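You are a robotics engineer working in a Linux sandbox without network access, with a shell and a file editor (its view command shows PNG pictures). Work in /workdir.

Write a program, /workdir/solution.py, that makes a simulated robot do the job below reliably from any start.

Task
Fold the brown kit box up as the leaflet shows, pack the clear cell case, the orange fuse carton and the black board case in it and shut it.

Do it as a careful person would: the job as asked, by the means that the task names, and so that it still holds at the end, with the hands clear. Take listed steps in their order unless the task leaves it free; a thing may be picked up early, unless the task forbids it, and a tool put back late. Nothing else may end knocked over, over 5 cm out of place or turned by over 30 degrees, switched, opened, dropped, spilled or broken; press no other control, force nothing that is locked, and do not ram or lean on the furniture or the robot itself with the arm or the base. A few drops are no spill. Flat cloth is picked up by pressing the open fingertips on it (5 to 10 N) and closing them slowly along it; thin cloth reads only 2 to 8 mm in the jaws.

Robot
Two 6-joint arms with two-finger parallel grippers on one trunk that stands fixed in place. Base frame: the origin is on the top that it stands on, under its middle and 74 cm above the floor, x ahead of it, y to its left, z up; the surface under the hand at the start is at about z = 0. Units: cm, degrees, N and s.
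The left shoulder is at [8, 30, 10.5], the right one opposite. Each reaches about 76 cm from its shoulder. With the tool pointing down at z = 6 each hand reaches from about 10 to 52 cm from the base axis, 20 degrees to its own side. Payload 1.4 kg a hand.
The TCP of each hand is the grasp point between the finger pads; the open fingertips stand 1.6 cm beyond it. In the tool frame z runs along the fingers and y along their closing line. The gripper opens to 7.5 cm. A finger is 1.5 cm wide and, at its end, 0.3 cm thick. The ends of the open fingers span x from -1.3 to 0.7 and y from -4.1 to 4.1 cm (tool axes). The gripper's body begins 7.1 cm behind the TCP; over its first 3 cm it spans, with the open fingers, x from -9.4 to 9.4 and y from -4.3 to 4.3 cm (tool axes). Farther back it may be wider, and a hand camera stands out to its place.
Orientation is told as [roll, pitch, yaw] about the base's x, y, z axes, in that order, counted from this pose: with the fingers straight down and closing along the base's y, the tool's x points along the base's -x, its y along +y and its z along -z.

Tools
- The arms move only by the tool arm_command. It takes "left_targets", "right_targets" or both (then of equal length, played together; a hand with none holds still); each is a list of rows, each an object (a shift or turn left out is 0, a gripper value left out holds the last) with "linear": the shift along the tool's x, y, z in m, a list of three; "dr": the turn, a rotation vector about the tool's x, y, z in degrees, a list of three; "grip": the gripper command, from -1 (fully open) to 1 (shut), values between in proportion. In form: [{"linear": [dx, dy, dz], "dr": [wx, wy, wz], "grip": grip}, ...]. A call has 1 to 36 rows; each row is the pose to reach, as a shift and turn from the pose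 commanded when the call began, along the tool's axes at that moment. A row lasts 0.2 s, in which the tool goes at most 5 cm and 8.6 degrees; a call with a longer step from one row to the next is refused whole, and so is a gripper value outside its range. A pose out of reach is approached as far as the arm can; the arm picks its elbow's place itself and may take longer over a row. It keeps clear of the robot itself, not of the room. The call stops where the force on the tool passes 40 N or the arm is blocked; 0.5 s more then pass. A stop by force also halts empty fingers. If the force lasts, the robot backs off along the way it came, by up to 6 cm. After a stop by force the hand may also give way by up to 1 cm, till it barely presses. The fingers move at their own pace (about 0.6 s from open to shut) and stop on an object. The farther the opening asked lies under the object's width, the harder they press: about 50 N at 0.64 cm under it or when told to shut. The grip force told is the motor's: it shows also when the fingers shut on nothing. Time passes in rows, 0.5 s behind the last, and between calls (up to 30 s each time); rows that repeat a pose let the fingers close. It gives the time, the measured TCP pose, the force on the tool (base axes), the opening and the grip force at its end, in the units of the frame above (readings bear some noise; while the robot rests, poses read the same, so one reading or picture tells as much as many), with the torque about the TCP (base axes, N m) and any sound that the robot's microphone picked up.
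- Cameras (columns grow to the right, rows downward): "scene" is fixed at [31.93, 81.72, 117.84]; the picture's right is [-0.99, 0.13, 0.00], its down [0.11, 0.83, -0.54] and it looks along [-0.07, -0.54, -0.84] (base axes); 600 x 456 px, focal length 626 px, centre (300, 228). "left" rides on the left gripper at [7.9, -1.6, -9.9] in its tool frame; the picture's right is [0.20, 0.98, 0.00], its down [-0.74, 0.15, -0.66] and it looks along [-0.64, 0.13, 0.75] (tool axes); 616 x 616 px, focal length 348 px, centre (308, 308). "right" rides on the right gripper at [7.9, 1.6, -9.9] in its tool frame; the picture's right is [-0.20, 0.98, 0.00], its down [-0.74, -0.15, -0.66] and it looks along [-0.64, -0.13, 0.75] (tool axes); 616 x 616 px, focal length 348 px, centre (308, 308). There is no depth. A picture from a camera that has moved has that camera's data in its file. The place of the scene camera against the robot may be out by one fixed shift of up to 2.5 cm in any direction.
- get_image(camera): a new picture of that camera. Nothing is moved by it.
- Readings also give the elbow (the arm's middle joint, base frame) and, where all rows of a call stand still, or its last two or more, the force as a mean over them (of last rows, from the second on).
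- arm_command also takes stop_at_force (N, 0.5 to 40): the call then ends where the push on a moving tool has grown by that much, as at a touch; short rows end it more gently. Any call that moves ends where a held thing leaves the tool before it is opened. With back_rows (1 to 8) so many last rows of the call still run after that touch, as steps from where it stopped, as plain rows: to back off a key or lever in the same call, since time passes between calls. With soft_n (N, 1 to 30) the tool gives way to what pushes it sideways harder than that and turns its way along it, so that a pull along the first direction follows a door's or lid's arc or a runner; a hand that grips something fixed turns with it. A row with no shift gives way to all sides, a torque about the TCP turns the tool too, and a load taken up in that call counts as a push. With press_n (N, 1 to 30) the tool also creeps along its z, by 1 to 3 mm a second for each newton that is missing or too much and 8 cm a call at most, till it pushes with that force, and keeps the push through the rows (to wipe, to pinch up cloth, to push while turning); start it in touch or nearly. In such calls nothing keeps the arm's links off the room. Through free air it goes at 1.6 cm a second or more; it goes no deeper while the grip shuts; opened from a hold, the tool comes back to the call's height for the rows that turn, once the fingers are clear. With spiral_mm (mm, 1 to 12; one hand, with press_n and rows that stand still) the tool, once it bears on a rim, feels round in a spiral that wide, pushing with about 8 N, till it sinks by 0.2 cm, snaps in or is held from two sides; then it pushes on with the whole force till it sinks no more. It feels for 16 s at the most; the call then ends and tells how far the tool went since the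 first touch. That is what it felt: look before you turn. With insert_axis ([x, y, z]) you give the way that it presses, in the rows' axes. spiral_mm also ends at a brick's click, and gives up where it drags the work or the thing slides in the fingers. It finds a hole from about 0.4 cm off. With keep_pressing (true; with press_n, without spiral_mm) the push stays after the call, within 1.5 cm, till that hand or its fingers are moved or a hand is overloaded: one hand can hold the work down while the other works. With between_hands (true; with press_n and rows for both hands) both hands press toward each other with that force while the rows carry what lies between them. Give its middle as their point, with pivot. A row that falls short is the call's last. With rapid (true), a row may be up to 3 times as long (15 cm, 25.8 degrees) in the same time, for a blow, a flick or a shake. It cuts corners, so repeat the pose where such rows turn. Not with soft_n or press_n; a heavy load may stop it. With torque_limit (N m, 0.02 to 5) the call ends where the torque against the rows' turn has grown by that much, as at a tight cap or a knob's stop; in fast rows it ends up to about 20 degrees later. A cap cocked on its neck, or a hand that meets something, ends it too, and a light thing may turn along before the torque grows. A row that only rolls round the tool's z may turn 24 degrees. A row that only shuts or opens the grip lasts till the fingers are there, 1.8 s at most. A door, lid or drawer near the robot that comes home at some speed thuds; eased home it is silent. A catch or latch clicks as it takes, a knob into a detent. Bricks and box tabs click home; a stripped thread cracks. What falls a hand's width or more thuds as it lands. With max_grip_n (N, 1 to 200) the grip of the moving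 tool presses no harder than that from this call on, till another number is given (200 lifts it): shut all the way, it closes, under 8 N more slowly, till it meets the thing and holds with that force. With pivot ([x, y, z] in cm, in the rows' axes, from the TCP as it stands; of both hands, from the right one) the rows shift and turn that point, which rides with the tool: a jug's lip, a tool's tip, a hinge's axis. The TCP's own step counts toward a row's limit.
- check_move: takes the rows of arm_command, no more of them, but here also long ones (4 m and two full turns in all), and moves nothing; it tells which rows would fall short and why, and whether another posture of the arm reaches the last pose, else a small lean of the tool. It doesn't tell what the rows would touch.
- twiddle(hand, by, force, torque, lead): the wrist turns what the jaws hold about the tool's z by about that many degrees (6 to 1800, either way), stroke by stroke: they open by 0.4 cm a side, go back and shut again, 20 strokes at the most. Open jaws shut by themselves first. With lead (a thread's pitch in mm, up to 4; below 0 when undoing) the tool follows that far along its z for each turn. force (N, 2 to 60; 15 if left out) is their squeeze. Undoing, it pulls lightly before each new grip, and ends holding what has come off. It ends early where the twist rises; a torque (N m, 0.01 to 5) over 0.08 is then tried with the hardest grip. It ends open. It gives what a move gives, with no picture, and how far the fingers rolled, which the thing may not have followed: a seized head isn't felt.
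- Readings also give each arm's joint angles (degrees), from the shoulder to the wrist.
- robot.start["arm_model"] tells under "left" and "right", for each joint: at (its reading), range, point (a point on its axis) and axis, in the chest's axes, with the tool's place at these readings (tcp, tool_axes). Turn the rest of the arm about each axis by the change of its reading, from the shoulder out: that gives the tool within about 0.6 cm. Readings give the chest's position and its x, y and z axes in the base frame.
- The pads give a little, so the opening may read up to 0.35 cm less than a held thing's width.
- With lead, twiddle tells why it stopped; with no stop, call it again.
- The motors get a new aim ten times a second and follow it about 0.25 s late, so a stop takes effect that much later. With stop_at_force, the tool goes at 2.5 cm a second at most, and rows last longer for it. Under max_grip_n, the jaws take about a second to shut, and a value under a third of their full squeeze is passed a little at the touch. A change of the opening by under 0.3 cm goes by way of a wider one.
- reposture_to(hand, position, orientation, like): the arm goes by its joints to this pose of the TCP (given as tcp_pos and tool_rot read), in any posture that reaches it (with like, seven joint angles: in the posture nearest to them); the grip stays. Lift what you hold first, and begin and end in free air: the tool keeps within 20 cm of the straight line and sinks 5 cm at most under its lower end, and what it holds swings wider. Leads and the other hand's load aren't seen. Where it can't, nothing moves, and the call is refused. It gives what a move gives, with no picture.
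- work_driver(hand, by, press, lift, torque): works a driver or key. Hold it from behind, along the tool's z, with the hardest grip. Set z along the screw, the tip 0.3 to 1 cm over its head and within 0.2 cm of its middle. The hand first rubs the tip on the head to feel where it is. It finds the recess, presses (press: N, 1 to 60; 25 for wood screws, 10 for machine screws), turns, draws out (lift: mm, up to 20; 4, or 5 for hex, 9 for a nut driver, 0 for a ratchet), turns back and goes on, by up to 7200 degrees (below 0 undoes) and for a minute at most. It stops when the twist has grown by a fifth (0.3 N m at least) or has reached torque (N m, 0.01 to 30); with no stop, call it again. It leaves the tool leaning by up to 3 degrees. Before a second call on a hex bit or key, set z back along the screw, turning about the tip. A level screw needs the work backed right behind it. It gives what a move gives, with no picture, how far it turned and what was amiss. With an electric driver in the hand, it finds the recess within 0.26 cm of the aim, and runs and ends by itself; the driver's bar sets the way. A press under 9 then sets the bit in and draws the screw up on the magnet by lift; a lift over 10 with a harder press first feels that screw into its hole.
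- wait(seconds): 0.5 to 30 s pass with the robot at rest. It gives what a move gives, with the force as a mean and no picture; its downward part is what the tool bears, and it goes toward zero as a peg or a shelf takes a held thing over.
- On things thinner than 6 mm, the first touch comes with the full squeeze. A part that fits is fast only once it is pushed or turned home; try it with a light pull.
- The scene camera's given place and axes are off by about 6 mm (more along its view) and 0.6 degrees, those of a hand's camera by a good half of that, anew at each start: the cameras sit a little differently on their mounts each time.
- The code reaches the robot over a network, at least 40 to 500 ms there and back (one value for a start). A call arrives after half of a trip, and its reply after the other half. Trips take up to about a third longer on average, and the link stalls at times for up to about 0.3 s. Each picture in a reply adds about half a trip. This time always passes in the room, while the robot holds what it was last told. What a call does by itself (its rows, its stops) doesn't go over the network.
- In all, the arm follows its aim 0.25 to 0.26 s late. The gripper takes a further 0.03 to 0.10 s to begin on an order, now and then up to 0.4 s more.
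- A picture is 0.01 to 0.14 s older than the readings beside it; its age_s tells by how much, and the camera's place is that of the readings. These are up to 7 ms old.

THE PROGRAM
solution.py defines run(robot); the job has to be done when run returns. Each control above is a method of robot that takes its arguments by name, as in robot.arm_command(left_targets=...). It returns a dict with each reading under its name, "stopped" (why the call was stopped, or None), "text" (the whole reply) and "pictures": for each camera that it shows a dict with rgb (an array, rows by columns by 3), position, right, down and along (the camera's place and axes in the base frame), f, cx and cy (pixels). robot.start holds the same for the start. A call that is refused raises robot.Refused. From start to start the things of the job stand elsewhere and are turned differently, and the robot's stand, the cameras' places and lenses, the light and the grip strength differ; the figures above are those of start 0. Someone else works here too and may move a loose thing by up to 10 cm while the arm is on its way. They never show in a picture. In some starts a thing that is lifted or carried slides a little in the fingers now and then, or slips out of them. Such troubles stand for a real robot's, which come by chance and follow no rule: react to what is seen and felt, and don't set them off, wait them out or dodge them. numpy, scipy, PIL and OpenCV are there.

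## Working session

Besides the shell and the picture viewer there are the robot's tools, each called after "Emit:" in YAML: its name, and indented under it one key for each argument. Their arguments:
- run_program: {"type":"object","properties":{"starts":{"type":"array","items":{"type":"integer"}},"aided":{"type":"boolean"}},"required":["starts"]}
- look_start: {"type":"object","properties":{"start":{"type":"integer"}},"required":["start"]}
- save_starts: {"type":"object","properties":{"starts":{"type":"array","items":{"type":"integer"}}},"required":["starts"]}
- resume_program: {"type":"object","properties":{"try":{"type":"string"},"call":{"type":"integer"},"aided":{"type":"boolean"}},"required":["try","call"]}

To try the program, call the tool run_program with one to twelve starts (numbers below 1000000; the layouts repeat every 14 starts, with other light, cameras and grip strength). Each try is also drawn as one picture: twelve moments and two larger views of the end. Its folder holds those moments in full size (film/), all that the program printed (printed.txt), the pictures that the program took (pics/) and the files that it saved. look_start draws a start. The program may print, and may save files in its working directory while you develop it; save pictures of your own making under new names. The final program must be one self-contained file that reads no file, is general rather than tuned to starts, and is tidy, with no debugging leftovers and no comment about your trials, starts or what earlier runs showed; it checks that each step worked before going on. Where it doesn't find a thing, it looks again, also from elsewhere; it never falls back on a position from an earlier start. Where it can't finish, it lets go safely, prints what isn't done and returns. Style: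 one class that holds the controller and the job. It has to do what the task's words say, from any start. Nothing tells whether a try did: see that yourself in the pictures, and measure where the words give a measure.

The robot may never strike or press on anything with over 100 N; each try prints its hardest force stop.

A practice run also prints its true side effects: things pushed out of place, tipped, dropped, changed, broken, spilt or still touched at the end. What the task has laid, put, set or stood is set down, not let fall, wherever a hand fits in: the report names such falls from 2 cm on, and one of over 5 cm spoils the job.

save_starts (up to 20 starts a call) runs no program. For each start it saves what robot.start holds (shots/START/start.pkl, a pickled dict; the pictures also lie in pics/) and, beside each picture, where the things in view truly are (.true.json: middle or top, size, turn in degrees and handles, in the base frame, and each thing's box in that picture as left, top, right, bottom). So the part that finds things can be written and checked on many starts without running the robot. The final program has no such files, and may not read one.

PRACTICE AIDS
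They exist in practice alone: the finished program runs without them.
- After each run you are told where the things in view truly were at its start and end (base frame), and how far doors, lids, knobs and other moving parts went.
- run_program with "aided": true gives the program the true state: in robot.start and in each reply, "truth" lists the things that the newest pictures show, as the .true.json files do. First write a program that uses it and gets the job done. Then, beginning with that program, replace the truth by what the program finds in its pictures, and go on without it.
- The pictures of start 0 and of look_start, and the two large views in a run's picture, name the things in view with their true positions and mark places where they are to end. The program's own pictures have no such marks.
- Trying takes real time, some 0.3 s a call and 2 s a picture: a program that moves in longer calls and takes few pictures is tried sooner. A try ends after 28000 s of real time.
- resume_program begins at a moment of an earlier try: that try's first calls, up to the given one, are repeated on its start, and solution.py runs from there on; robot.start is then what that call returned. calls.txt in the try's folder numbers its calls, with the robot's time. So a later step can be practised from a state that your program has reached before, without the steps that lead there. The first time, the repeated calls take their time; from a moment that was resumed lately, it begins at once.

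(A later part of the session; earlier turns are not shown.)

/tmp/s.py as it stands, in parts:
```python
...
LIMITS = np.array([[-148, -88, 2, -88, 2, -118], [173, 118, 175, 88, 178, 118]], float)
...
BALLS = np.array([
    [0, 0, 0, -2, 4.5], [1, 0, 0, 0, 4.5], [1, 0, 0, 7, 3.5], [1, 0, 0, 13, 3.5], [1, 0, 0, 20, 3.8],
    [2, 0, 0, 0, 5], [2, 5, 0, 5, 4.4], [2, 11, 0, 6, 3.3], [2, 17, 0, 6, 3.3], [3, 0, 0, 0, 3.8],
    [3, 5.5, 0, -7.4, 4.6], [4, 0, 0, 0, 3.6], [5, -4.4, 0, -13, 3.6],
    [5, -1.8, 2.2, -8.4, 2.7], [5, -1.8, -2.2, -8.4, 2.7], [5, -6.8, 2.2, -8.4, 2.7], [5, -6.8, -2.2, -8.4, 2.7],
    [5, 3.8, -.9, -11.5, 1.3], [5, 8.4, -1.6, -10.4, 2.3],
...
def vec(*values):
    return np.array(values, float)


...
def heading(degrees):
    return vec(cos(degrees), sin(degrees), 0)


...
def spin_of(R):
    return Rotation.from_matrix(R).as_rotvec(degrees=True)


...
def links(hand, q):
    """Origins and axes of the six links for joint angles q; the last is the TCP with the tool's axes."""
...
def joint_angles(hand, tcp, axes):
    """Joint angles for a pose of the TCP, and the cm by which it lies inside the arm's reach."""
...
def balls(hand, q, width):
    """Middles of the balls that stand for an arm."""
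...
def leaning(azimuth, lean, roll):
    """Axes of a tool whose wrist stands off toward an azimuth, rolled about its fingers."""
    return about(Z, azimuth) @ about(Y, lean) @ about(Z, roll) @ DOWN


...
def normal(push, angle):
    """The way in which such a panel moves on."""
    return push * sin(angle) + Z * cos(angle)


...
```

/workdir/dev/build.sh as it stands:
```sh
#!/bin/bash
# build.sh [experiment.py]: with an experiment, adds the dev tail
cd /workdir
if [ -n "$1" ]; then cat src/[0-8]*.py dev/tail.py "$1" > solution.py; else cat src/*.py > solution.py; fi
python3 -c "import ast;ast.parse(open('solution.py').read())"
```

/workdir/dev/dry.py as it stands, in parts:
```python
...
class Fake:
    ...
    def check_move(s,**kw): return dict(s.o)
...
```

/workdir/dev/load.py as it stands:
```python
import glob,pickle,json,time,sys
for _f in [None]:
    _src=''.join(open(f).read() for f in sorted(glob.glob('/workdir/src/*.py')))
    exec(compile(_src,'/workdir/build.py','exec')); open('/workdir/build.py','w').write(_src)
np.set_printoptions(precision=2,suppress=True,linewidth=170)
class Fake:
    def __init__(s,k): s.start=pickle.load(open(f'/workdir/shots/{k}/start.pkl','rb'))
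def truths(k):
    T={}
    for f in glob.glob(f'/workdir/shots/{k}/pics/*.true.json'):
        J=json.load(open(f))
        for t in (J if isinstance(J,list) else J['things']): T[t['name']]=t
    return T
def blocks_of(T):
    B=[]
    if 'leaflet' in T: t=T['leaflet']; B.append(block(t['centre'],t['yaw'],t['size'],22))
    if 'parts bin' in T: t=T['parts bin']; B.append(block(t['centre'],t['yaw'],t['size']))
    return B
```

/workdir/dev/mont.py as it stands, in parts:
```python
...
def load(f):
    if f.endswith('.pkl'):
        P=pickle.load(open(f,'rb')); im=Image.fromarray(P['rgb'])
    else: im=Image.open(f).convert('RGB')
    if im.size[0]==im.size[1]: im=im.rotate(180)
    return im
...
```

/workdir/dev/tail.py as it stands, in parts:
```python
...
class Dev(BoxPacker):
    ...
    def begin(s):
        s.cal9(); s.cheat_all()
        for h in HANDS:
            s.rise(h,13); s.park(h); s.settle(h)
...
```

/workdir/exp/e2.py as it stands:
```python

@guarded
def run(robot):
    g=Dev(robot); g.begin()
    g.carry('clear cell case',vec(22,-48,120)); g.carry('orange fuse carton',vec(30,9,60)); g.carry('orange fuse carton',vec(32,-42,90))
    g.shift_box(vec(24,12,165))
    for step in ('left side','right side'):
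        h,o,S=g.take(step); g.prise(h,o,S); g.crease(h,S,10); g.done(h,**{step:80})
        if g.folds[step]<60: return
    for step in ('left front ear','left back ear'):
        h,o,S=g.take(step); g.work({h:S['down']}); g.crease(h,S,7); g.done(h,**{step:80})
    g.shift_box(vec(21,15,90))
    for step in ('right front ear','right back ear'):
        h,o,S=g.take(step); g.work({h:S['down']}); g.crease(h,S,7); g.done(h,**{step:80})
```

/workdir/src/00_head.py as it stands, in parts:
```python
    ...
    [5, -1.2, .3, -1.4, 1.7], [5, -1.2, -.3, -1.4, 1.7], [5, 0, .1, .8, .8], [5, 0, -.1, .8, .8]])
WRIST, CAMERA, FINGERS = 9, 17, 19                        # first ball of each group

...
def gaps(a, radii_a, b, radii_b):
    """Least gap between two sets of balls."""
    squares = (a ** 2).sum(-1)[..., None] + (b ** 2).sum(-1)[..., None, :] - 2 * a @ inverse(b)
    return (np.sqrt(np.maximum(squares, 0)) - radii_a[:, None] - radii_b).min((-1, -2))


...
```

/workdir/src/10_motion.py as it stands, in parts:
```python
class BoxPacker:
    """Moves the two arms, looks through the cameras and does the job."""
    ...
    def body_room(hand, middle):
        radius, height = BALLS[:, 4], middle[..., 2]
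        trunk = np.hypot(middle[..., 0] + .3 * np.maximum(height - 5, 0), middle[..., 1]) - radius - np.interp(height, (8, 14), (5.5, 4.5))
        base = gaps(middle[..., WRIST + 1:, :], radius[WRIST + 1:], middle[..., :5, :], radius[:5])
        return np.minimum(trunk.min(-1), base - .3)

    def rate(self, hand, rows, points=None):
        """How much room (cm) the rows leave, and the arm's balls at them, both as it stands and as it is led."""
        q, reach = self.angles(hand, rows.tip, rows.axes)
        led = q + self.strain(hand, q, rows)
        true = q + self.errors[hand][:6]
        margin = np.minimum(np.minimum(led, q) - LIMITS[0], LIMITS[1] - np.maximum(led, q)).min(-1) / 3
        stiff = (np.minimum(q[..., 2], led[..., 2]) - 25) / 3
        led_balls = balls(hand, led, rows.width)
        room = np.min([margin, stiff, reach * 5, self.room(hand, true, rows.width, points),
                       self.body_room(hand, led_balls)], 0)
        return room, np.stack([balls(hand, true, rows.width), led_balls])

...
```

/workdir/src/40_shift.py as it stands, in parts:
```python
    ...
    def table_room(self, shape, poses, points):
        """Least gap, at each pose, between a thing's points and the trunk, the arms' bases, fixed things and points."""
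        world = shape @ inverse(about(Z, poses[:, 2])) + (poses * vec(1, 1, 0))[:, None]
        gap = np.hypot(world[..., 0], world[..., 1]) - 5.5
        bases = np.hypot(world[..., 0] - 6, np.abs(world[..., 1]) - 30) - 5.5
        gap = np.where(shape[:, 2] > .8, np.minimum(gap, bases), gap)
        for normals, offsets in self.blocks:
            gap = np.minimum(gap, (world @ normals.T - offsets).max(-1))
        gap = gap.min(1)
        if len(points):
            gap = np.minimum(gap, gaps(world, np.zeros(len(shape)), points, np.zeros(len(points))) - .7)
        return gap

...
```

View /workdir/start0/pics/000_scene.png

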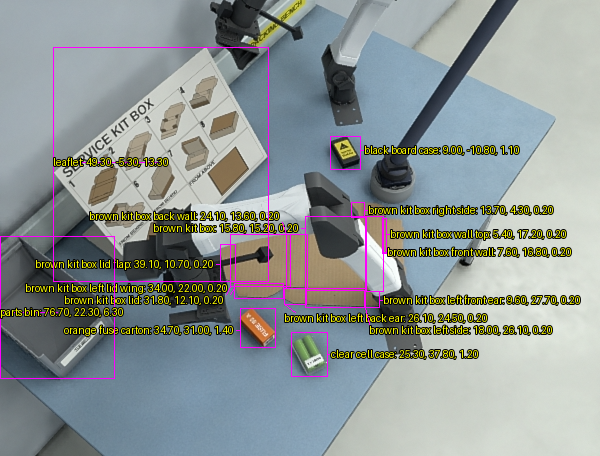

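```bash
cd /workdir; ls runs; ls runs/026*; cat runs/026*/log.txt | tail -20; ls shots/9/pics; cat shots/9/pics/*scene.true.json | head -c 3500
```

```text
002_start0
003_start10
004_start9
005_start9
006_start9
007_start9
008_start9
009_start9
010_start9
011_start9
012_start9
013_start9
014_start9
015_start9
016_start9
017_start9
018_start9
019_start9
020_start9
021_start9
022_start9
023_start9
024_start9
025_start9
026_start9
calls.txt
film
film.png
log.txt
pics
printed.txt
solution.py
#10 t24     ! None ["right hand out of reach, approached as far as the arm can: row 1 (row 1: the arm would meet the robot's body; short by 1.8 cm and 0.0 degrees)"]
#10 t24 FAILED {'right': (array([ 129.1,  -30.1,  145.2,   62.9,  103.9, -107.3]), array([ 129.3,  -26.7,  152.3,   52.4,  103.9, -106.5]))}  box[  20.9  -14.1 -131. ]
TROUBLE move failed
000_left.json
000_left.png
000_left.true.json
000_right.json
000_right.png
000_right.true.json
000_scene.json
000_scene.png
000_scene.true.json
{"time_s": 0.0, "things": [{"name": "brown kit box", "centre": [20.9, -14.1, 0.2], "size": [18.3, 12.8, 0.3], "yaw": 139.0, "tilt": 0, "foot_top_z": [0.0, 0.3], "box": [223, 228, 286, 291]}, {"name": "clear cell case", "centre": [0.9, -11.5, 1.2], "size": [4.4, 7.4, 2.3], "yaw": 148.0, "tilt": 0, "foot_top_z": [0.0, 2.3], "box": [295, 290, 332, 318]}, {"name": "brown kit box inside", "top": [20.8, -14.3, 0.3], "size": [15.6, 9.1], "yaw": 139.0}, {"name": "orange fuse carton", "centre": [20.2, 21.5, 1.4], "size": [3.2, 7.2, 2.8], "yaw": -114.0, "tilt": 0, "foot_top_z": [0.0, 2.8], "box": [122, 334, 148, 369]}, {"name": "black board case", "centre": [10.8, -47.2, 1.1], "size": [4.5, 7.7, 2.2], "yaw": 38.0, "tilt": 0, "foot_top_z": [0.0, 2.2], "box": [360, 189, 380, 214]}, {"name": "parts bin", "centre":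 [53.5, 35.0, 6.3], "size": [15.0, 23.5, 12.5], "yaw": -90.0, "tilt": 0, "foot_top_z": [0.0, 12.5], "handles": [[42.1, 35.0, 6.5]], "box": [0, 273, 44, 354]}, {"name": "brown kit box left side", "centre": [29.2, -21.5, 0.2], "moves": "turns", "axis": [-0.66, -0.75, 0.0], "pivot": [27.7, -20.2, 0.2], "now": 0.0, "shut_open": [90.0, 0.0], "box": [223, 218, 274, 234]}, {"name": "brown kit box left front ear", "centre": [34.8, -15.1, 0.2], "handles": [[35.4, -13.2, 0.2]], "moves": "turns", "axis": [0.75, -0.66, 0.0], "pivot": [33.3, -16.9, 0.2], "now": 0.0, "shut_open": [90.0, 0.0], "box": [203, 223, 224, 236]}, {"name": "brown kit box left back ear", "centre": [23.7, -27.7, 0.2], "handles": [[22.1, -28.4, 0.2]], "moves": "turns", "axis": [-0.75, 0.66, 0.0], "pivot": [25.3, -26.1, 0.2], "now": 0.0, "shut_open": [90.0, 0.0], "box": [272, 217, 292, 228]}, {"name": "leaflet", "centre": [54.7, -15.6, 13.3], "size": [42.0, 19.3, 26.5], "yaw": -85.0, "tilt": 0, "foot_top_z": [0.0, 26.5], "box": [55, 66, 240, 258]}, {"name": "brown kit box left lid wing", "centre": [17.6, -33.2, 0.2], "handles": [[17.7, -34.4, 0.2]], "moves": "turns", "axis": [-0.66, -0.75, 0.0], "pivot": [16.7, -32.1, 0.2], "now": 0.0, "shut_open": [90.0, 0.0], "box": [294, 216, 320, 227]}, {"name": "brown kit box front wall", "centre": [26.4, -7.8, 0.2], "moves": "turns", "axis": [0.75, -0.66, 0.0], "pivot": [25.1, -9.3, 0.2], "now": -0.0, "shut_open": [90.0, 0.0], "box": [206, 234, 229, 294]}, {"name": "brown kit box back wall", "centre": [15.3, -20.4, 0.2], "moves": "turns", "axis": [-0.75, 0.66, 0.0], "pivot": [16.6, -18.9, 0.2], "now": -0.0, "shut_open": [90.0, 0.0], "box": [275, 226, 298, 284]}, {"name": "brown kit box wall top", "centre": [27.9, -6.1, 0.2], "moves": "turns", "axis": [0.75, -0.66, 0.0], "pivot":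 [27.7, -6.4, 0.2], "now": -0.0, "shut_open": [90.0, 0.0], "box": [204, 236, 211, 293]}, {"name": "brown kit box inner wall", "centre": [29.4, -4.4, 0.2], "handles": [[30.1, -3.6, 0.2]], "moves": "turns", "axis": [0.75, -0.66, 0.0], "pivot": [28.1, -5.9, 0.2], "now": 0.0, "shut_open": [90.0, 0.0], "box": [187, 237, 208, 294]}, {"name": "brown kit box lid", "centre": [10.2, -26.3, 0.2], "moves": "turns", "axis": [-0.75, 0.66, 0.0], "pivot": [14.1, -21.9, 0.2], "now": -0.0, "shut_open": [90.0, 0.0], "box": [291, 225, 354, 279]}]}
```

```bash
cd /workdir; export OMP_NUM_THREADS=1; cat > /tmp/a.py <<'E'
exec(open('/workdir/dev/load.py').read())
for q in ([129.1,-30.1,145.2,62.9,103.9,-107.3],[129.3,-26.7,152.3,52.4,103.9,-106.5]):
    q=np.array(q); m=balls('right',q,7.5); r=BALLS[:,4]
    tr=np.hypot(m[:,0]+.3*np.maximum(m[:,2]-5,0),m[:,1])-r-np.interp(m[:,2],(8,14),(5.5,4.5))
    d=np.linalg.norm(m[10:,None]-m[None,:9],axis=-1)-r[10:,None]-r[:9]
    print(links('right',q)[0]); 
    for k in np.argsort(tr)[:4]: print('trunk',k,m[k],tr[k])
    for k in np.argsort(d.ravel())[:5]: print('self',k//9+10,k%9,d.ravel()[k])
E
python3 /tmp/a.py; cat runs/026*/calls.txt | head -20
```

```text
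[[  6.   -30.     6.4 ]
 [  4.74 -28.45  10.5 ]
 [ 13.09 -38.72  33.34]
 [ -2.51 -19.53  28.38]
 [ -2.67 -19.33  20.99]
 [  2.43 -12.82   5.94]]
trunk 26 [ -0.62 -10.52   5.01] 4.237173986716419
trunk 24 [ -1.8  -11.77   6.85] 4.633941393706207
trunk 20 [ -3.1  -12.25   9.74] 4.855383795836631
trunk 10 [ -6.14 -15.06  21.18] 6.0184376390729355
self 21 1 1.0825578928782456
self 15 1 2.2592269645826084
self 19 1 4.08060238231602
self 21 0 4.213451182072831
self 13 1 5.030238362566074
[[  6.   -30.     6.4 ]
 [  4.73 -28.45  10.5 ]
 [ 12.25 -37.63  34.09]
 [ -2.58 -19.51  24.7 ]
 [ -2.75 -19.31  17.31]
 [  2.38 -12.82   2.26]]
trunk 26 [ -0.65 -10.49   1.35] 4.207112575675145
trunk 24 [ -1.83 -11.73   3.19] 4.671127255215996
trunk 20 [ -3.13 -12.21   6.07] 4.72469290582432
trunk 18 [ 6.57 -8.84 14.42] 6.10107343714817
self 15 1 2.2634890661208678
self 21 1 2.3663186463725143
self 21 0 3.0678564854386927
self 12 1 4.313640082004287
self 13 1 4.609818895578314
1 0.1 s get_image
2 1.3 s arm_command
3 4.8 s arm_command
4 5.7 s reposture_to
5 7.0 s arm_command
6 10.5 s arm_command
7 11.5 s reposture_to
8 19.6 s arm_command
9 23.3 s arm_command
10 24.3 s arm_command
```

View /workdir/runs/026_start9/film.png

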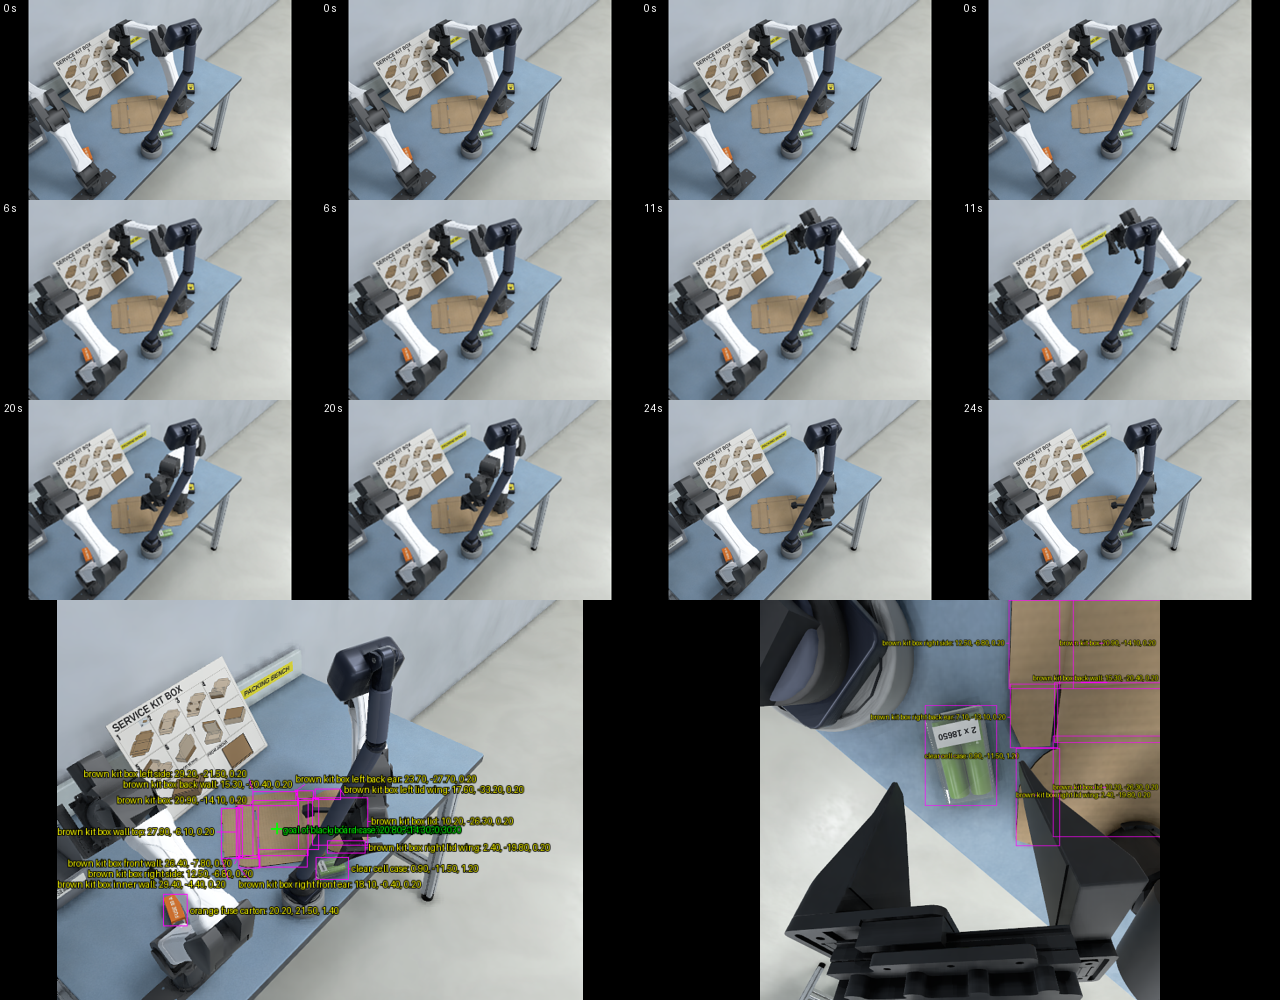

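```bash
cd /workdir; export OMP_NUM_THREADS=1; cat > exp/e3.py <<'E'
@guarded
def run(robot):
    g=Dev(robot); g.begin(); g.blocks=[]; h='right'; rng=np.random.default_rng(1); out=[]
    q0=g.sent[h]; p0,R0=(x[5] for x in links(h,q0))
    while len(out)<700:
        kind=len(out)%3==2
        ax=leaning(rng.uniform(0,360),abs(rng.normal())*22,rng.uniform(0,360)); z=rng.uniform(1.5,9) if rng.random()<.8 else rng.uniform(9,20)
        if kind: c=vec(0,0,z); d=heading(rng.uniform(-130,30)); rs=np.linspace(24,4,26)
        else: c=vec(6,-30,z); d=heading(rng.uniform(-120,130)); rs=np.linspace(30,8,26)
        q,reach=joint_angles(h,c+rs[:,None]*d,np.tile(ax,(26,1,1)))
        ok=(reach>.5)&((q>LIMITS[0]+2)&(q<LIMITS[1]-2)).all(1); n=np.argmin(np.r_[ok,False])
        if n<8: continue
        q=q[:n]; w=rng.choice([0,7.5]); gap=g.body_room(h,balls(h,q,w))
        if gap[0]<5 or gap[-1]>.5: continue
        lead=np.linspace(q0,q[0],10)[1:-1]
        if g.body_room(h,balls(h,lead,w)).min()<4.5: continue
        Q=np.vstack([lead,q]); p,R=(x[:,5] for x in links(h,Q))
        rows=[{'linear':list(map(float,a)),'dr':list(map(float,b)),'grip':float(1-w/3.75)} for a,b in zip((p-p0)@R0/100,spin_of(R0.T@R))]
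        try: t=robot.check_move(right_targets=rows)['text']
        except robot.Refused as e: t='REF '+str(e)
        out.append((Q,w,kind,t))
    pickle.dump((out,g.sent['left']),open('probe.pkl','wb'))
E
dev/build.sh exp/e3.py; time python3 dev/dry.py 9
```

```text
real	0m2.327s
user	0m2.184s
sys	0m0.095s
```

Emit:
run_program:
  starts: [9]
  aided: true

```text
start 9: the program ran to its end; ended at 148 s after 707 calls; force stops 0; side effects: none; picture: runs/027_start9/film.png
truly, at the start (base frame, cm): brown kit box middle [20.9, -14.1, 0.2], turned 139.0 degrees; clear cell case middle [0.9, -11.5, 1.2], turned 148.0 degrees; brown kit box inside top [20.8, -14.3, 0.3], turned 139.0 degrees; orange fuse carton middle [20.2, 21.5, 1.4], turned -114.0 degrees; black board case middle [10.8, -47.2, 1.1], turned 38.0 degrees; parts bin middle [53.5, 35.0, 6.3], turned -90.0 degrees; brown kit box left side middle [29.2, -21.5, 0.2], turned to 0.0 degrees (shut 90.0, open 0.0); brown kit box left front ear middle [34.8, -15.1, 0.2], turned to 0.0 degrees (shut 90.0, open 0.0); brown kit box left back ear middle [23.7, -27.7, 0.2], turned to 0.0 degrees (shut 90.0, open 0.0); leaflet middle [54.7, -15.6, 13.3], turned -85.0 degrees; brown kit box left lid wing middle [17.6, -33.2, 0.2], turned to 0.0 degrees (shut 90.0, open 0.0); brown kit box front wall middle [26.4, -7.8, 0.2], turned to -0.0 degrees (shut 90.0, open 0.0); brown kit box back wall middle [15.3, -20.4, 0.2], turned to -0.0 degrees (shut 90.0, open 0.0); brown kit box wall top middle [27.9, -6.1, 0.2], turned to -0.0 degrees (shut 90.0, open 0.0); brown kit box inner wall middle [29.4, -4.4, 0.2], turned to 0.0 degrees (shut 90.0, open 0.0); brown kit box lid middle [10.2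, -26.3, 0.2], turned to -0.0 degrees (shut 90.0, open 0.0)
truly, at the end (base frame, cm): brown kit box middle [20.9, -14.1, 0.2], turned 139.0 degrees; clear cell case middle [0.9, -11.5, 1.2], turned 148.0 degrees; brown kit box inside top [20.8, -14.3, 0.3], turned 139.0 degrees; orange fuse carton middle [20.2, 21.5, 1.4], turned -114.0 degrees; brown kit box left back ear middle [23.7, -27.7, 0.2], turned to 0.0 degrees (shut 90.0, open 0.0); brown kit box left lid wing middle [17.6, -33.2, 0.2], turned to 0.0 degrees (shut 90.0, open 0.0); brown kit box left side middle [29.2, -21.5, 0.2], turned to 0.0 degrees (shut 90.0, open 0.0); brown kit box back wall middle [15.3, -20.4, 0.2], turned to -0.0 degrees (shut 90.0, open 0.0); brown kit box lid middle [10.2, -26.3, 0.2], turned to -0.0 degrees (shut 90.0, open 0.0); brown kit box lid flap middle [5.3, -31.9, 0.2], turned to 0.0 degrees (shut 90.0, open 0.0); brown kit box left front ear middle [34.8, -15.1, 0.2], turned to 0.0 degrees (shut 90.0, open 0.0); brown kit box front wall middle [26.4, -7.8, 0.2], turned to -0.0 degrees (shut 90.0, open 0.0); brown kit box right lid wing middle [2.4, -19.8, 0.2], turned to 0.0 degrees (shut 90.0, open 0.0); brown kit box wall top middle [27.9, -6.1, 0.2], turned to -0.0 degrees (shut 90.0, open 0.0); brown kit box right side middle [12.5, -6.8, 0.2], turned to 0.0 degrees (shut 90.0, open 0.0); brown kit box inner wall middle [29.4, -4.4, 0.2], turned to 0.0 degrees (shut 90.0, open 0.0)
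truly, parts that move: brown kit box left side turns from 90 (shut) to 0 (open) degrees: 0 at the start, 0 to 0 on the way, 0 at the end; brown kit box left front ear turns from 90 (shut) to 0 (open) degrees: 0 at the start, 0 to 0 on the way, 0 at the end; brown kit box left back ear turns from 90 (shut) to 0 (open) degrees: 0 at the start, 0 to 0 on the way, 0 at the end; brown kit box left lid wing turns from 90 (shut) to 0 (open) degrees: 0 at the start, 0 to 0 on the way, 0 at the end; brown kit box front wall turns from 90 (shut) to 0 (open) degrees: -0 at the start, -0 to -0 on the way, -0 at the end; brown kit box back wall turns from 90 (shut) to 0 (open) degrees: -0 at the start, -0 to -0 on the way, -0 at the end; brown kit box wall top turns from 90 (shut) to 0 (open) degrees: -0 at the start, -0 to -0 on the way, -0 at the end; brown kit box inner wall turns from 90 (shut) to 0 (open) degrees: 0 at the start, 0 to 0 on the way, 0 at the end
```

```bash
cd /workdir; export OMP_NUM_THREADS=1; cat > /tmp/a.py <<'E'
exec(open('/workdir/dev/load.py').read())
import re,collections
out,ql=pickle.load(open('/workdir/runs/027_start9/probe.pkl','rb'))
for o in out[:4]: print(len(o[0]),o[3][:500]); print()
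C=collections.Counter(re.sub(r'[\d.]+','#',o[3])[:110] for o in out); print(C.most_common(6))
E
python3 /tmp/a.py
```

```text
34 right hand would fall short: row 32, 33, 34 (row 32: the arm would meet the robot's body; short by 1.1 cm and 0.0 degrees; no clear posture reaches the last pose from here; it does with the tool turned by [-15.0, 0.0, 0.0] degrees about the base axes)

34 right hand would fall short: row 30, 31, 32, 33, 34 (row 30: the arm would meet the robot's body; short by 0.6 cm and 0.0 degrees; no clear posture reaches the last pose from here)

34 right hand would fall short: row 25, 26, 27, 28, 29, 30, 31, 32, 33, 34 (row 25: the arm would meet the robot's body; short by 0.7 cm and 0.0 degrees; no clear posture reaches the last pose from here)

34 right hand would fall short: row 28, 29, 30, 31, 32, 33, 34 (row 28: the arm would meet the robot's body; short by 0.5 cm and 0.0 degrees; no clear posture reaches the last pose from here)

[("right hand would fall short: row #, #, #, #, #, #, # (row #: the arm would meet the robot's body; short by # c", 101), ("right hand would fall short: row #, #, #, #, #, # (row #: the arm would meet the robot's body; short by # cm a", 84), ("right hand would fall short: row #, #, #, #, # (row #: the arm would meet the robot's body; short by # cm and ", 78), ("right hand would fall short: row #, #, #, #, #, #, #, # (row #: the arm would meet the robot's body; short by ", 74), ("right hand would fall short: row #, #, #, # (row #: the arm would meet the robot's body; short by # cm and # d", 64), ("right hand would fall short: row #, #, #, #, #, #, #, #, # (row #: the arm would meet the robot's body; short ", 57)]
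```

```bash
cd /workdir; export OMP_NUM_THREADS=1; cat > /tmp/a.py <<'E'
exec(open('/workdir/dev/load.py').read())
import re,collections
out,ql=pickle.load(open('/workdir/runs/027_start9/probe.pkl','rb'))
B=[];free=[]
for Q,w,kind,t in out:
    m=re.search(r"\(row (\d+): the arm would meet the robot's body; short by ([\d.]+) cm",t)
    if not m:
        if 'short' not in t: free.append((Q[-1],w,kind))
        continue
    k=int(m[1])-1
    if k<9: print('early',k); continue
    step=np.linalg.norm(links('right',Q[k])[0][5]-links('right',Q[k-1])[0][5])
    f=np.clip(float(m[2])/step,0,1.5)
    B.append((Q[k]+(Q[k-1]-Q[k])*f,w,kind))
print(len(B),len(free))
pickle.dump((B,free),open('/workdir/dev/bound.pkl','wb'))
r=BALLS[:,4]
for kind in (0,1):
    res=collections.defaultdict(list)
    for q,w,k in B:
        if k!=kind: continue
        m=balls('right',q,w)
        tr=np.hypot(m[:,0]+.3*np.maximum(m[:,2]-5,0),m[:,1])-r-np.interp(m[:,2],(8,14),(5.5,4.5))
        d=np.linalg.norm(m[10:,None]-m[None,:5],axis=-1)-r[10:,None]-r[:5]
        if tr.min()<d.min(): res['T',tr.argmin(),w].append(tr.min())
        else: res[d.argmin()//5+10,d.argmin()%5,w].append(d.min())
    for k,v in sorted(res.items(),key=lambda x:-len(x[1])): 
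        if len(v)>2: print(kind,*k,len(v),np.percentile(v,[0,20,50,80,100]))
E
python3 /tmp/a.py
```

```text
649 25
0 20 1 7.5 55 [-1.09  0.22  0.69  2.    4.82]
0 18 1 7.5 51 [-0.95 -0.34  0.1   0.52  4.19]
0 18 1 0.0 50 [-0.84 -0.24  0.18  1.22  4.78]
0 19 1 7.5 43 [-0.82  0.13  0.85  2.97  4.48]
0 14 1 0.0 41 [0.61 1.98 2.86 4.2  6.65]
0 13 1 0.0 35 [1.01 2.09 2.96 5.44 6.69]
0 18 2 0.0 25 [-0.97 -0.52  0.16  1.53  3.05]
0 18 2 7.5 23 [-1.17 -0.48 -0.14  0.67  1.58]
0 20 1 0.0 22 [1.37 1.98 2.7  3.12 4.78]
0 21 1 7.5 21 [-0.52 -0.28  0.16  0.85  2.42]
0 15 1 0.0 12 [1.27 2.07 2.33 2.67 3.57]
0 22 1 7.5 10 [-0.42 -0.27  0.24  1.23  3.92]
0 14 1 7.5 8 [0.58 1.11 1.99 4.23 4.98]
0 16 1 0.0 6 [1.   1.18 2.46 2.54 2.91]
0 19 1 0.0 5 [2.95 3.01 3.03 3.18 3.31]
0 23 1 7.5 4 [-0.66 -0.64 -0.56 -0.06  0.61]
0 13 1 7.5 3 [0.98 1.05 1.16 2.68 3.69]
0 11 1 0.0 3 [0.57 1.37 2.57 3.36 3.88]
1 T 18 0.0 40 [-3.51 -2.89 -2.24 -0.43  2.05]
1 T 15 0.0 27 [-1.14  0.17  1.41  1.86  2.32]
1 T 21 7.5 27 [-2.18 -1.45 -0.75 -0.51  1.36]
1 T 18 7.5 24 [-3.62 -2.66 -2.4  -1.84 -0.83]
1 T 19 7.5 16 [-2.49 -1.59 -1.15 -0.59  0.11]
1 T 25 7.5 15 [-1.8  -1.61 -1.21 -0.39 -0.02]
1 T 13 0.0 14 [0.15 1.14 1.82 2.32 2.64]
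1 T 25 0.0 9 [-0.79  1.24  1.64  2.71  3.1 ]
1 T 15 7.5 9 [-1.06 -0.72 -0.62 -0.52 -0.49]
1 T 23 7.5 8 [-2.04 -1.72 -1.29 -0.45 -0.28]
1 T 23 0.0 6 [1.66 2.69 2.73 2.84 3.17]
1 T 26 7.5 5 [-1.83 -1.7  -0.24 -0.17 -0.15]
1 T 19 0.0 4 [2.48 2.51 2.53 2.6  2.7 ]
1 T 16 0.0 3 [-1.41 -1.39 -1.36 -1.25 -1.18]
1 T 10 7.5 3 [-1.07 -0.69 -0.11  0.04  0.14]
1 T 26 0.0 3 [-1.54 -1.24 -0.79 -0.53 -0.37]
1 T 21 0.0 3 [0.51 1.29 2.45 2.51 2.54]
```

```bash
cd /workdir; export OMP_NUM_THREADS=1; cat > /tmp/a.py <<'E'
exec(open('/workdir/dev/load.py').read())
B,free=pickle.load(open('/workdir/dev/bound.pkl','rb'))
Q=np.array([b[0] for b in B]); K=np.array([b[2] for b in B])
m=balls('right',Q,np.full(len(Q),7.5)); r=BALLS[:,4]
d=np.linalg.norm(m[:,10:,None]-m[:,None,:5],axis=-1)-r[10:,None]-r[:5]
g=d.min((1,2)); s=(K==0)
print(np.percentile(g[s],[0,5,25,50,75,95,100]))
for lo in range(-150,170,20):
    t=s&(Q[:,0]>=lo)&(Q[:,0]<lo+20)
    if t.sum(): print(lo,t.sum(),np.percentile(g[t],[0,50,90,100]))
big=np.flatnonzero(s&(g>2.2))
p,R=links('right',Q)
for k in big[:25]: print(Q[k].round(),g[k].round(1),d[k].argmin()//5+10,(p[k,5]-[6,-30,0]).round(1))
E
python3 /tmp/a.py
```

```text
[-1.17 -0.62 -0.1   0.43  1.1   3.92  5.08]
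-150 4 [-0.58  0.36  1.23  1.56]
-130 12 [-0.14  0.41  2.49  4.84]
-110 38 [-1.17  1.31  4.2   4.98]
-90 46 [-0.87  1.52  4.18  5.08]
-70 50 [-0.95  0.68  3.23  5.04]
-50 44 [-0.77  0.28  1.17  4.34]
-30 50 [-0.95  0.24  0.88  3.82]
-10 48 [-1.09  0.11  0.87  1.27]
10 46 [-0.93  0.3   1.04  2.49]
30 39 [-1.1   0.06  1.61  4.78]
50 33 [-0.47  0.56  2.43  3.88]
70 21 [-0.52  0.98  2.68  4.05]
[ 81.   2. 129.  71.  95. -50.] 4.0 19 [ 7.  12.7  4.3]
[-85. -21. 135.  68.  95. -53.] 2.7 19 [ -3.5 -14.5   7.2]
[-61. -27. 150.  50.  86.  87.] 3.9 22 [ 13.  -11.6   2.1]
[-83. -41. 153.  49.  82.  78.] 3.3 14 [  8.5 -15.3   4.4]
[-100.   -6.  128.   73.   80.    8.] 2.3 18 [  1.3 -13.1   7.1]
[-83. -14. 137.  61.  91.  43.] 4.2 20 [  4.4 -14.    4.1]
[-97.  -8. 134.  65.  86. -64.] 3.6 19 [ -4.4 -14.4   3.6]
[ 46. -26. 154.  16.  87.  14.] 4.8 18 [15.3 18.4  2. ]
[ 46.   1. 132.  72.  79. -63.] 2.5 19 [8.8 8.2 3.4]
[ 51. -15. 134.  72.  68. -81.] 2.4 19 [ 7.  12.5  5.7]
[-60.  -7. 134.  68.  88. -63.] 3.2 19 [  4.1 -14.    4. ]
[-72. -20. 140.  60.  90. -68.] 3.1 19 [  0.9 -15.9   3.9]
[-36.   3. 135.  70. 123.  63.] 4.3 20 [  6.  -11.4   2.9]
[-74.  -6. 146.  61.  56.  36.] 2.2 20 [13.5 -5.6  4.6]
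[-69. -22. 139.  63.  88.  39.] 2.6 20 [  7.7 -10.9   5.2]
[ 77. -14. 139.  66.  89. -95.] 2.4 21 [ 7.2 13.7  3.3]
[-107.  -17.  140.   59.   90.  -40.] 2.5 18 [ -6.8 -12.8   3.6]
[-100.  -22.  147.   52.   92.  -70.] 3.6 19 [ -7.3 -14.3   1.7]
[ 14.   8. 136.  70.  65.  36.] 2.5 20 [ 7.6 11.6  4.6]
[ 60. -20. 142.  59.  87. -47.] 2.8 19 [ 8.8 10.5  3.4]
[-34. -30. 150.  53. 107.  44.] 2.4 14 [ 9.3 -8.6  1.8]
[-74. -22. 139.  65.  92. -82.] 2.2 19 [ -0.6 -15.7   5.4]
[ 44.  15. 127.  74.  74.  54.] 4.7 20 [ 4.  15.   3.6]
[-106.   -1.  134.   64.   86.  -54.] 4.2 19 [ -6.2 -12.8   2.2]
[ 70. -29. 150.  49.  88. -81.] 3.9 19 [ 9.3 14.2  2.1]
```

```bash
cd /workdir; export OMP_NUM_THREADS=1; cat > /tmp/a.py <<'E'
exec(open('/workdir/dev/load.py').read())
from scipy.optimize import differential_evolution as de
B,free=pickle.load(open('/workdir/dev/bound.pkl','rb'))
Q=np.array([b[0] for b in B]); K=np.array([b[2] for b in B])
m=balls('right',Q,np.full(len(Q),7.5)); r=BALLS[:,4]
d=np.linalg.norm(m[:,10:,None]-m[:,None,:5],axis=-1)-r[10:,None]-r[:5]
g=d.min((1,2)); s=(K==0)
def sdf(p,c,h): 
    e=np.abs(p-c)-h; return np.linalg.norm(np.maximum(e,0),axis=-1)+np.minimum(e.max(-1),0)
def f(x): return np.minimum(g[s],(sdf(m[s,10:],vec(x[0],-30,0),x[1:4])-r[10:]).min(1)-x[4])
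o=de(lambda x:np.abs(f(x)-.2).mean(),[(3,9),(0,8),(0,14),(0,8),(0,3)],seed=0,maxiter=40,tol=1e-3); print(o.x,np.percentile(f(o.x),[0,5,25,50,75,95,100]))
s=K==1
def f(x):
    mm=m[s]; return (np.hypot(mm[...,0]-x[4]+x[0]*np.maximum(mm[...,2]-x[1],0),mm[...,1])-r-np.interp(mm[...,2],(x[5],x[5]+x[6]),(x[2],x[3]))).min(1)
o=de(lambda x:np.abs(f(x)).mean(),[(0,.6),(0,15),(2,8),(1,6),(-2,2),(2,12),(1,8)],seed=0,maxiter=60,tol=1e-3); print(o.x,np.percentile(f(o.x),[0,5,25,50,75,95,100]))
print(np.percentile(f([.3,5,5.5,4.5,0,8,6]),[0,5,25,50,75,95,100]))
E
python3 /tmp/a.py
```

```text
[5.96 1.25 7.73 3.8  3.  ] [-1.63 -0.7  -0.28  0.16  0.52  0.94  1.42]
[ 0.28 10.87  5.    1.    0.3   4.53  8.  ] [-1.47 -0.93 -0.43 -0.    0.37  1.26  1.94]
[-3.62 -2.87 -1.85 -1.16 -0.54  0.02  1.36]
```

```bash
cd /workdir; export OMP_NUM_THREADS=1; python3 - <<'E'
import re
p='src/00_head.py'; s=open(p).read()
s=s.replace("WRIST, CAMERA, FINGERS = 9, 17, 19 ","FEET = np.array([(6, 30 * s + y, 2.6) for s in (1, -1) for y in (-7.3, -3.6, 3.6, 7.3)])      # balls round the arms' base plates\nWRIST, CAMERA, FINGERS = 9, 17, 19 ")
open(p,'w').write(s)
p='src/10_motion.py'; s=open(p).read()
old=s[s.index("        trunk = np.hypot(middle"):s.index("    def rate(")]
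new='''        trunk = np.hypot(middle[..., 0] - .3 + .28 * np.maximum(height - 11, 0), middle[..., 1]) - radius
        base = np.minimum(gaps(middle[..., WRIST + 1:, :], radius[WRIST + 1:], middle[..., :5, :], radius[:5]),
                          gaps(middle[..., WRIST + 1:, :], radius[WRIST + 1:], FEET, np.full(len(FEET), 4.3)))
        return np.minimum((trunk - np.interp(height, (4.5, 12.5), (6, 2.5))).min(-1), base - .5)

'''
s=s.replace(old,new); open(p,'w').write(s)
p='src/40_shift.py'; s=open(p).read()
s=s.replace("bases = np.hypot(world[..., 0] - 6, np.abs(world[..., 1]) - 30) - 5.5","bases = np.hypot(world[..., 0] - 6, np.maximum(np.abs(np.abs(world[..., 1]) - 30) - 6, 0)) - 4.5")
open(p,'w').write(s)
E
cat > /tmp/a.py <<'E'
exec(open('/workdir/dev/load.py').read())
B,free=pickle.load(open('/workdir/dev/bound.pkl','rb'))
Q=np.array([b[0] for b in B]); K=np.array([b[2] for b in B])
g=BoxPacker.body_room('right',balls('right',Q,np.full(len(Q),7.5)))
for k in (0,1): print(np.percentile(g[K==k],[0,5,25,50,75,95,100]))
E
python3 /tmp/a.py; dev/build.sh exp/e2.py; time python3 dev/dry.py 9; cat /tmp/dry/log.txt | cut -c1-200 | grep -v found | head -60
```

```text
[-1.67 -1.22 -0.77 -0.36  0.05  0.45  0.92]
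[-2.71 -2.3  -1.72 -1.21 -0.76 -0.1   0.84]
#26 t71 slide right [ 0.  11.   0.3] [ 0.  0. -1.] 29
#36 t98 PLAN left side 1.9 right (array([ 1. , -5.5,  0.3]), array([ 0.3, -0. , -1. ])) 1
#39 t110 hold l [-2.5 -4.3 -4.4] e[-3.5  1.2 -4.7] F[ 1.  1. -1.] w0.0 |  box[  20.9  -14.1 -131. ]
#42 t120 bite r [ 4.2 -0.5  4.6] e[  1.2 -11.3   4.3] F[-1. -1. -0.] w4.5 |  box[  20.9  -14.1 -131. ]
#43 t125 lift r [ 4.  -1.7  8.6] e[  1.  -12.1   6.5] F[-1. -1. -0.] w4.5 |  box[  20.9  -14.1 -131. ]
#44 t129 held r [ 4.  -1.7  8.6] e[  1.  -12.1   6.5] F[-1. -1. -0.] w4.5 |  box[  20.9  -14.1 -131. ]
#45 t131 let go r [ 3.2 11.9  0.1] e[ 0.2  0.1 -0.6] F[-1. -1. -0.] w4.5 |  box[  20.9  -14.1 -131. ]
#46 t136 sweep r [3.7 1.4 3.1] e[ 0.7 -3.7  0.4] F[-1. -1. -0.] w4.5 |  box[  20.9  -14.1 -131. ]
#48 t149 back r [3.1 9.1 8.6] e[ 0.1 -0.   0.5] F[-1. -1. -0.] w4.5 |  box[  20.9  -14.1 -131. ]
#51 t160 DONE  box[  20.9  -14.1 -131. ]
#51 t160 PLAN right side 1.1 left (array([3. , 3. , 0.3]), array([-0.1, -0.2, -1. ])) 1
#54 t174 hold r [ 5.4 12.4 -8.3] e[ 2.4  9.4 -8.6] F[-1. -1. -0.] w0.0 |  box[  20.9  -14.1 -131. ]
#57 t180 bite l [ 3.6 -4.9  0.9] e[0.6 5.9 0.6] F[ 1.  1. -1.] w4.5 |  box[  20.9  -14.1 -131. ]
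#58 t185 lift l [ 3.3 -4.   3.9] e[0.3 6.3 1.7] F[ 1.  1. -1.] w4.5 |  box[  20.9  -14.1 -131. ]
#59 t189 held l [ 3.3 -4.   3.9] e[0.3 6.3 1.7] F[ 1.  1. -1.] w4.5 |  box[  20.9  -14.1 -131. ]
#60 t192 let go l [  3.1 -11.8   0.3] e[ 0.1  0.  -0.4] F[ 1.  1. -1.] w4.5 |  box[  20.9  -14.1 -131. ]
#61 t197 sweep l [ 2.9 -3.2  2.5] e[-0.1  1.9 -0.3] F[ 1.  1. -1.] w4.5 |  box[  20.9  -14.1 -131. ]
#63 t209 back l [ 3.  -9.1  8.5] e[0.  0.  0.4] F[ 1.  1. -1.] w4.5 |  box[  20.9  -14.1 -131. ]
#66 t216 DONE  box[  20.9  -14.1 -131. ]
#66 t216 PLAN left front ear 1.9 right (array([ 3. , -4. ,  0.3]), array([ 0. ,  0.3, -1. ])) 0
#69 t229 hold l [ 3.9 -6.3 -2.7] e[ 0.9 -2.3 -3. ] F[ 1.  1. -1.] w0.0 |  box[  20.9  -14.1 -131. ]
#72 t238 sweep r [-1.7  9.5  2. ] e[2.2 2.6 0. ] F[-1. -1. -0.] w0.0 |  box[  20.9  -14.1 -131. ]
#74 t248 back r [-8.2  6.9  7.7] e[-0.   0.1  0.7] F[-1. -1. -0.] w0.0 |  box[  20.9  -14.1 -131. ]
#77 t256 DONE  box[  20.9  -14.1 -131. ]
#77 t256 PLAN left back ear 1.9 right (array([-3. , -4. ,  0.3]), array([ 0.2,  0.1, -1. ])) 0
#79 t260 hold l [-5.5 -5.  -4.2] e[-2.5 -1.  -4.5] F[ 1.  1. -1.] w0.0 |  box[  20.9  -14.1 -131. ]
#82 t274 sweep r [2.3 9.5 2.3] e[-1.6  2.6  0.3] F[-1. -1. -0.] w0.0 |  box[  20.9  -14.1 -131. ]
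#84 t284 back r [8.3 6.8 7.6] e[0.2 0.  0.6] F[-1. -1. -0.] w0.0 |  box[  20.9  -14.1 -131. ]
#87 t295 DONE  box[  20.9  -14.1 -131. ]
#87 t295 slide left [ 0.  -9.3  1.7] [ 0.  0. -1.] 17
#94 t306 PLAN right front ear 1.2 left (array([-2. ,  5. ,  0.3]), array([ 0.4, -0.2, -0.9])) 0
#97 t318 hold r [-10.6   7.8  -7.7] e[-8.6  2.8 -8. ] F[ 1. -1. -0.] w0.0 |  box[  20.9  -14.1 -131. ]
#100 t330 sweep l [-2.7 -8.5  2.5] e[ 1.2 -1.6  0.5] F[-0.  1. -1.] w0.0 |  box[  20.9  -14.1 -131. ]
#102 t340 back l [-8.3 -6.6  7.5] e[-0.1  0.2  0.5] F[-0.  1. -1.] w0.0 |  box[  20.9  -14.1 -131. ]
#105 t349 DONE  box[  20.9  -14.1 -131. ]
#105 t349 PLAN right back ear 1.9 left (array([-3. ,  4. ,  0.3]), array([ 0.2, -0.1, -1. ])) 0
#107 t353 hold r [-7.5  6.1 -6.5] e[-4.5  2.1 -6.8] F[ 1. -1. -0.] w0.0 |  box[  20.9  -14.1 -131. ]
#110 t365 sweep l [  2.  -10.1   2.9] e[-2.  -3.2  0.9] F[-0.  1. -1.] w0.0 |  box[  20.9  -14.1 -131. ]
#112 t375 back l [ 8.3 -6.8  7.4] e[0.2 0.  0.4] F[-0.  1. -1.] w0.0 |  box[  20.9  -14.1 -131. ]
#115 t385 DONE  box[  20.9  -14.1 -131. ]
real	0m6.251s
user	0m5.386s
sys	0m0.819s
```

Emit:
run_program:
  starts: [9]
  aided: true

```text
start 9: the program ran to its end; ended at 324 s after 104 calls; force stops 0; side effects: none; picture: runs/028_start9/film.png
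truly, at the start (base frame, cm): brown kit box middle [20.9, -14.1, 0.2], turned 139.0 degrees; clear cell case middle [0.9, -11.5, 1.2], turned 148.0 degrees; brown kit box inside top [20.8, -14.3, 0.3], turned 139.0 degrees; orange fuse carton middle [20.2, 21.5, 1.4], turned -114.0 degrees; black board case middle [10.8, -47.2, 1.1], turned 38.0 degrees; parts bin middle [53.5, 35.0, 6.3], turned -90.0 degrees; brown kit box left side middle [29.2, -21.5, 0.2], turned to 0.0 degrees (shut 90.0, open 0.0); brown kit box left front ear middle [34.8, -15.1, 0.2], turned to 0.0 degrees (shut 90.0, open 0.0); brown kit box left back ear middle [23.7, -27.7, 0.2], turned to 0.0 degrees (shut 90.0, open 0.0); leaflet middle [54.7, -15.6, 13.3], turned -85.0 degrees; brown kit box left lid wing middle [17.6, -33.2, 0.2], turned to 0.0 degrees (shut 90.0, open 0.0); brown kit box front wall middle [26.4, -7.8, 0.2], turned to -0.0 degrees (shut 90.0, open 0.0); brown kit box back wall middle [15.3, -20.4, 0.2], turned to -0.0 degrees (shut 90.0, open 0.0); brown kit box wall top middle [27.9, -6.1, 0.2], turned to -0.0 degrees (shut 90.0, open 0.0); brown kit box inner wall middle [29.4, -4.4, 0.2], turned to 0.0 degrees (shut 90.0, open 0.0); brown kit box lid middle [10.2, -26.3, 0.2], turned to -0.0 degrees (shut 90.0, open 0.0)
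truly, at the end (base frame, cm): brown kit box middle [23.7, 12.5, 0.2], turned 78.0 degrees; clear cell case middle [21.6, -48.1, 1.2], turned 30.0 degrees; brown kit box inside top [23.5, 12.5, 0.3], turned 78.0 degrees; black board case middle [10.8, -47.2, 1.1], turned 38.0 degrees; brown kit box left side middle [21.7, 3.3, 2.1], turned to 81.5 degrees (shut 90.0, open 0.0); brown kit box left front ear middle [30.0, 1.5, 2.1], turned to -0.9 degrees (shut 90.0, open 0.0); brown kit box front wall middle [31.9, 10.8, 0.2], turned to 0.1 degrees (shut 90.0, open 0.0); brown kit box left back ear middle [13.6, 4.9, 2.1], turned to -0.8 degrees (shut 90.0, open 0.0); brown kit box wall top middle [34.1, 10.3, 0.2], turned to 0.0 degrees (shut 90.0, open 0.0); brown kit box inner wall middle [36.3, 9.8, 0.2], turned to 0.0 degrees (shut 90.0, open 0.0); brown kit box back wall middle [15.5, 14.2, 0.2], turned to 0.1 degrees (shut 90.0, open 0.0); brown kit box right side middle [26.0, 23.4, 0.3], turned to 4.1 degrees (shut 90.0, open 0.0); brown kit box right front ear middle [34.3, 21.6, 0.3], turned to 0.0 degrees (shut 90.0, open 0.0); brown kit box left lid wing middle [5.5, 6.0, 0.2], turned to 0.6 degrees (shut 90.0, open 0.0); brown kit box lid middle [7.8, 15.9, 0.2], turned to -0.1 degrees (shut 90.0, open 0.0); brown kit box right back ear middle [17.9, 25.0, 0.3], turned to 0.6 degrees (shut 90.0, open 0.0)
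truly, parts that move: brown kit box left side turns from 90 (shut) to 0 (open) degrees: 0 at the start, -0.1 to 137.5 on the way, 81.5 at the end; brown kit box left front ear turns from 90 (shut) to 0 (open) degrees: 0 at the start, -6.8 to 0.5 on the way, -0.9 at the end; brown kit box left back ear turns from 90 (shut) to 0 (open) degrees: 0 at the start, -6.8 to 0.7 on the way, -0.8 at the end; brown kit box left lid wing turns from 90 (shut) to 0 (open) degrees: 0 at the start, 0 to 0.7 on the way, 0.6 at the end; brown kit box front wall turns from 90 (shut) to 0 (open) degrees: -0 at the start, -0 to 0.1 on the way, 0.1 at the end; brown kit box back wall turns from 90 (shut) to 0 (open) degrees: -0 at the start, -0 to 0.2 on the way, 0.1 at the end; brown kit box wall top turns from 90 (shut) to 0 (open) degrees: -0 at the start, -0 to -0 on the way, 0 at the end; brown kit box inner wall turns from 90 (shut) to 0 (open) degrees: 0 at the start, 0 to 0 on the way, 0 at the end
```

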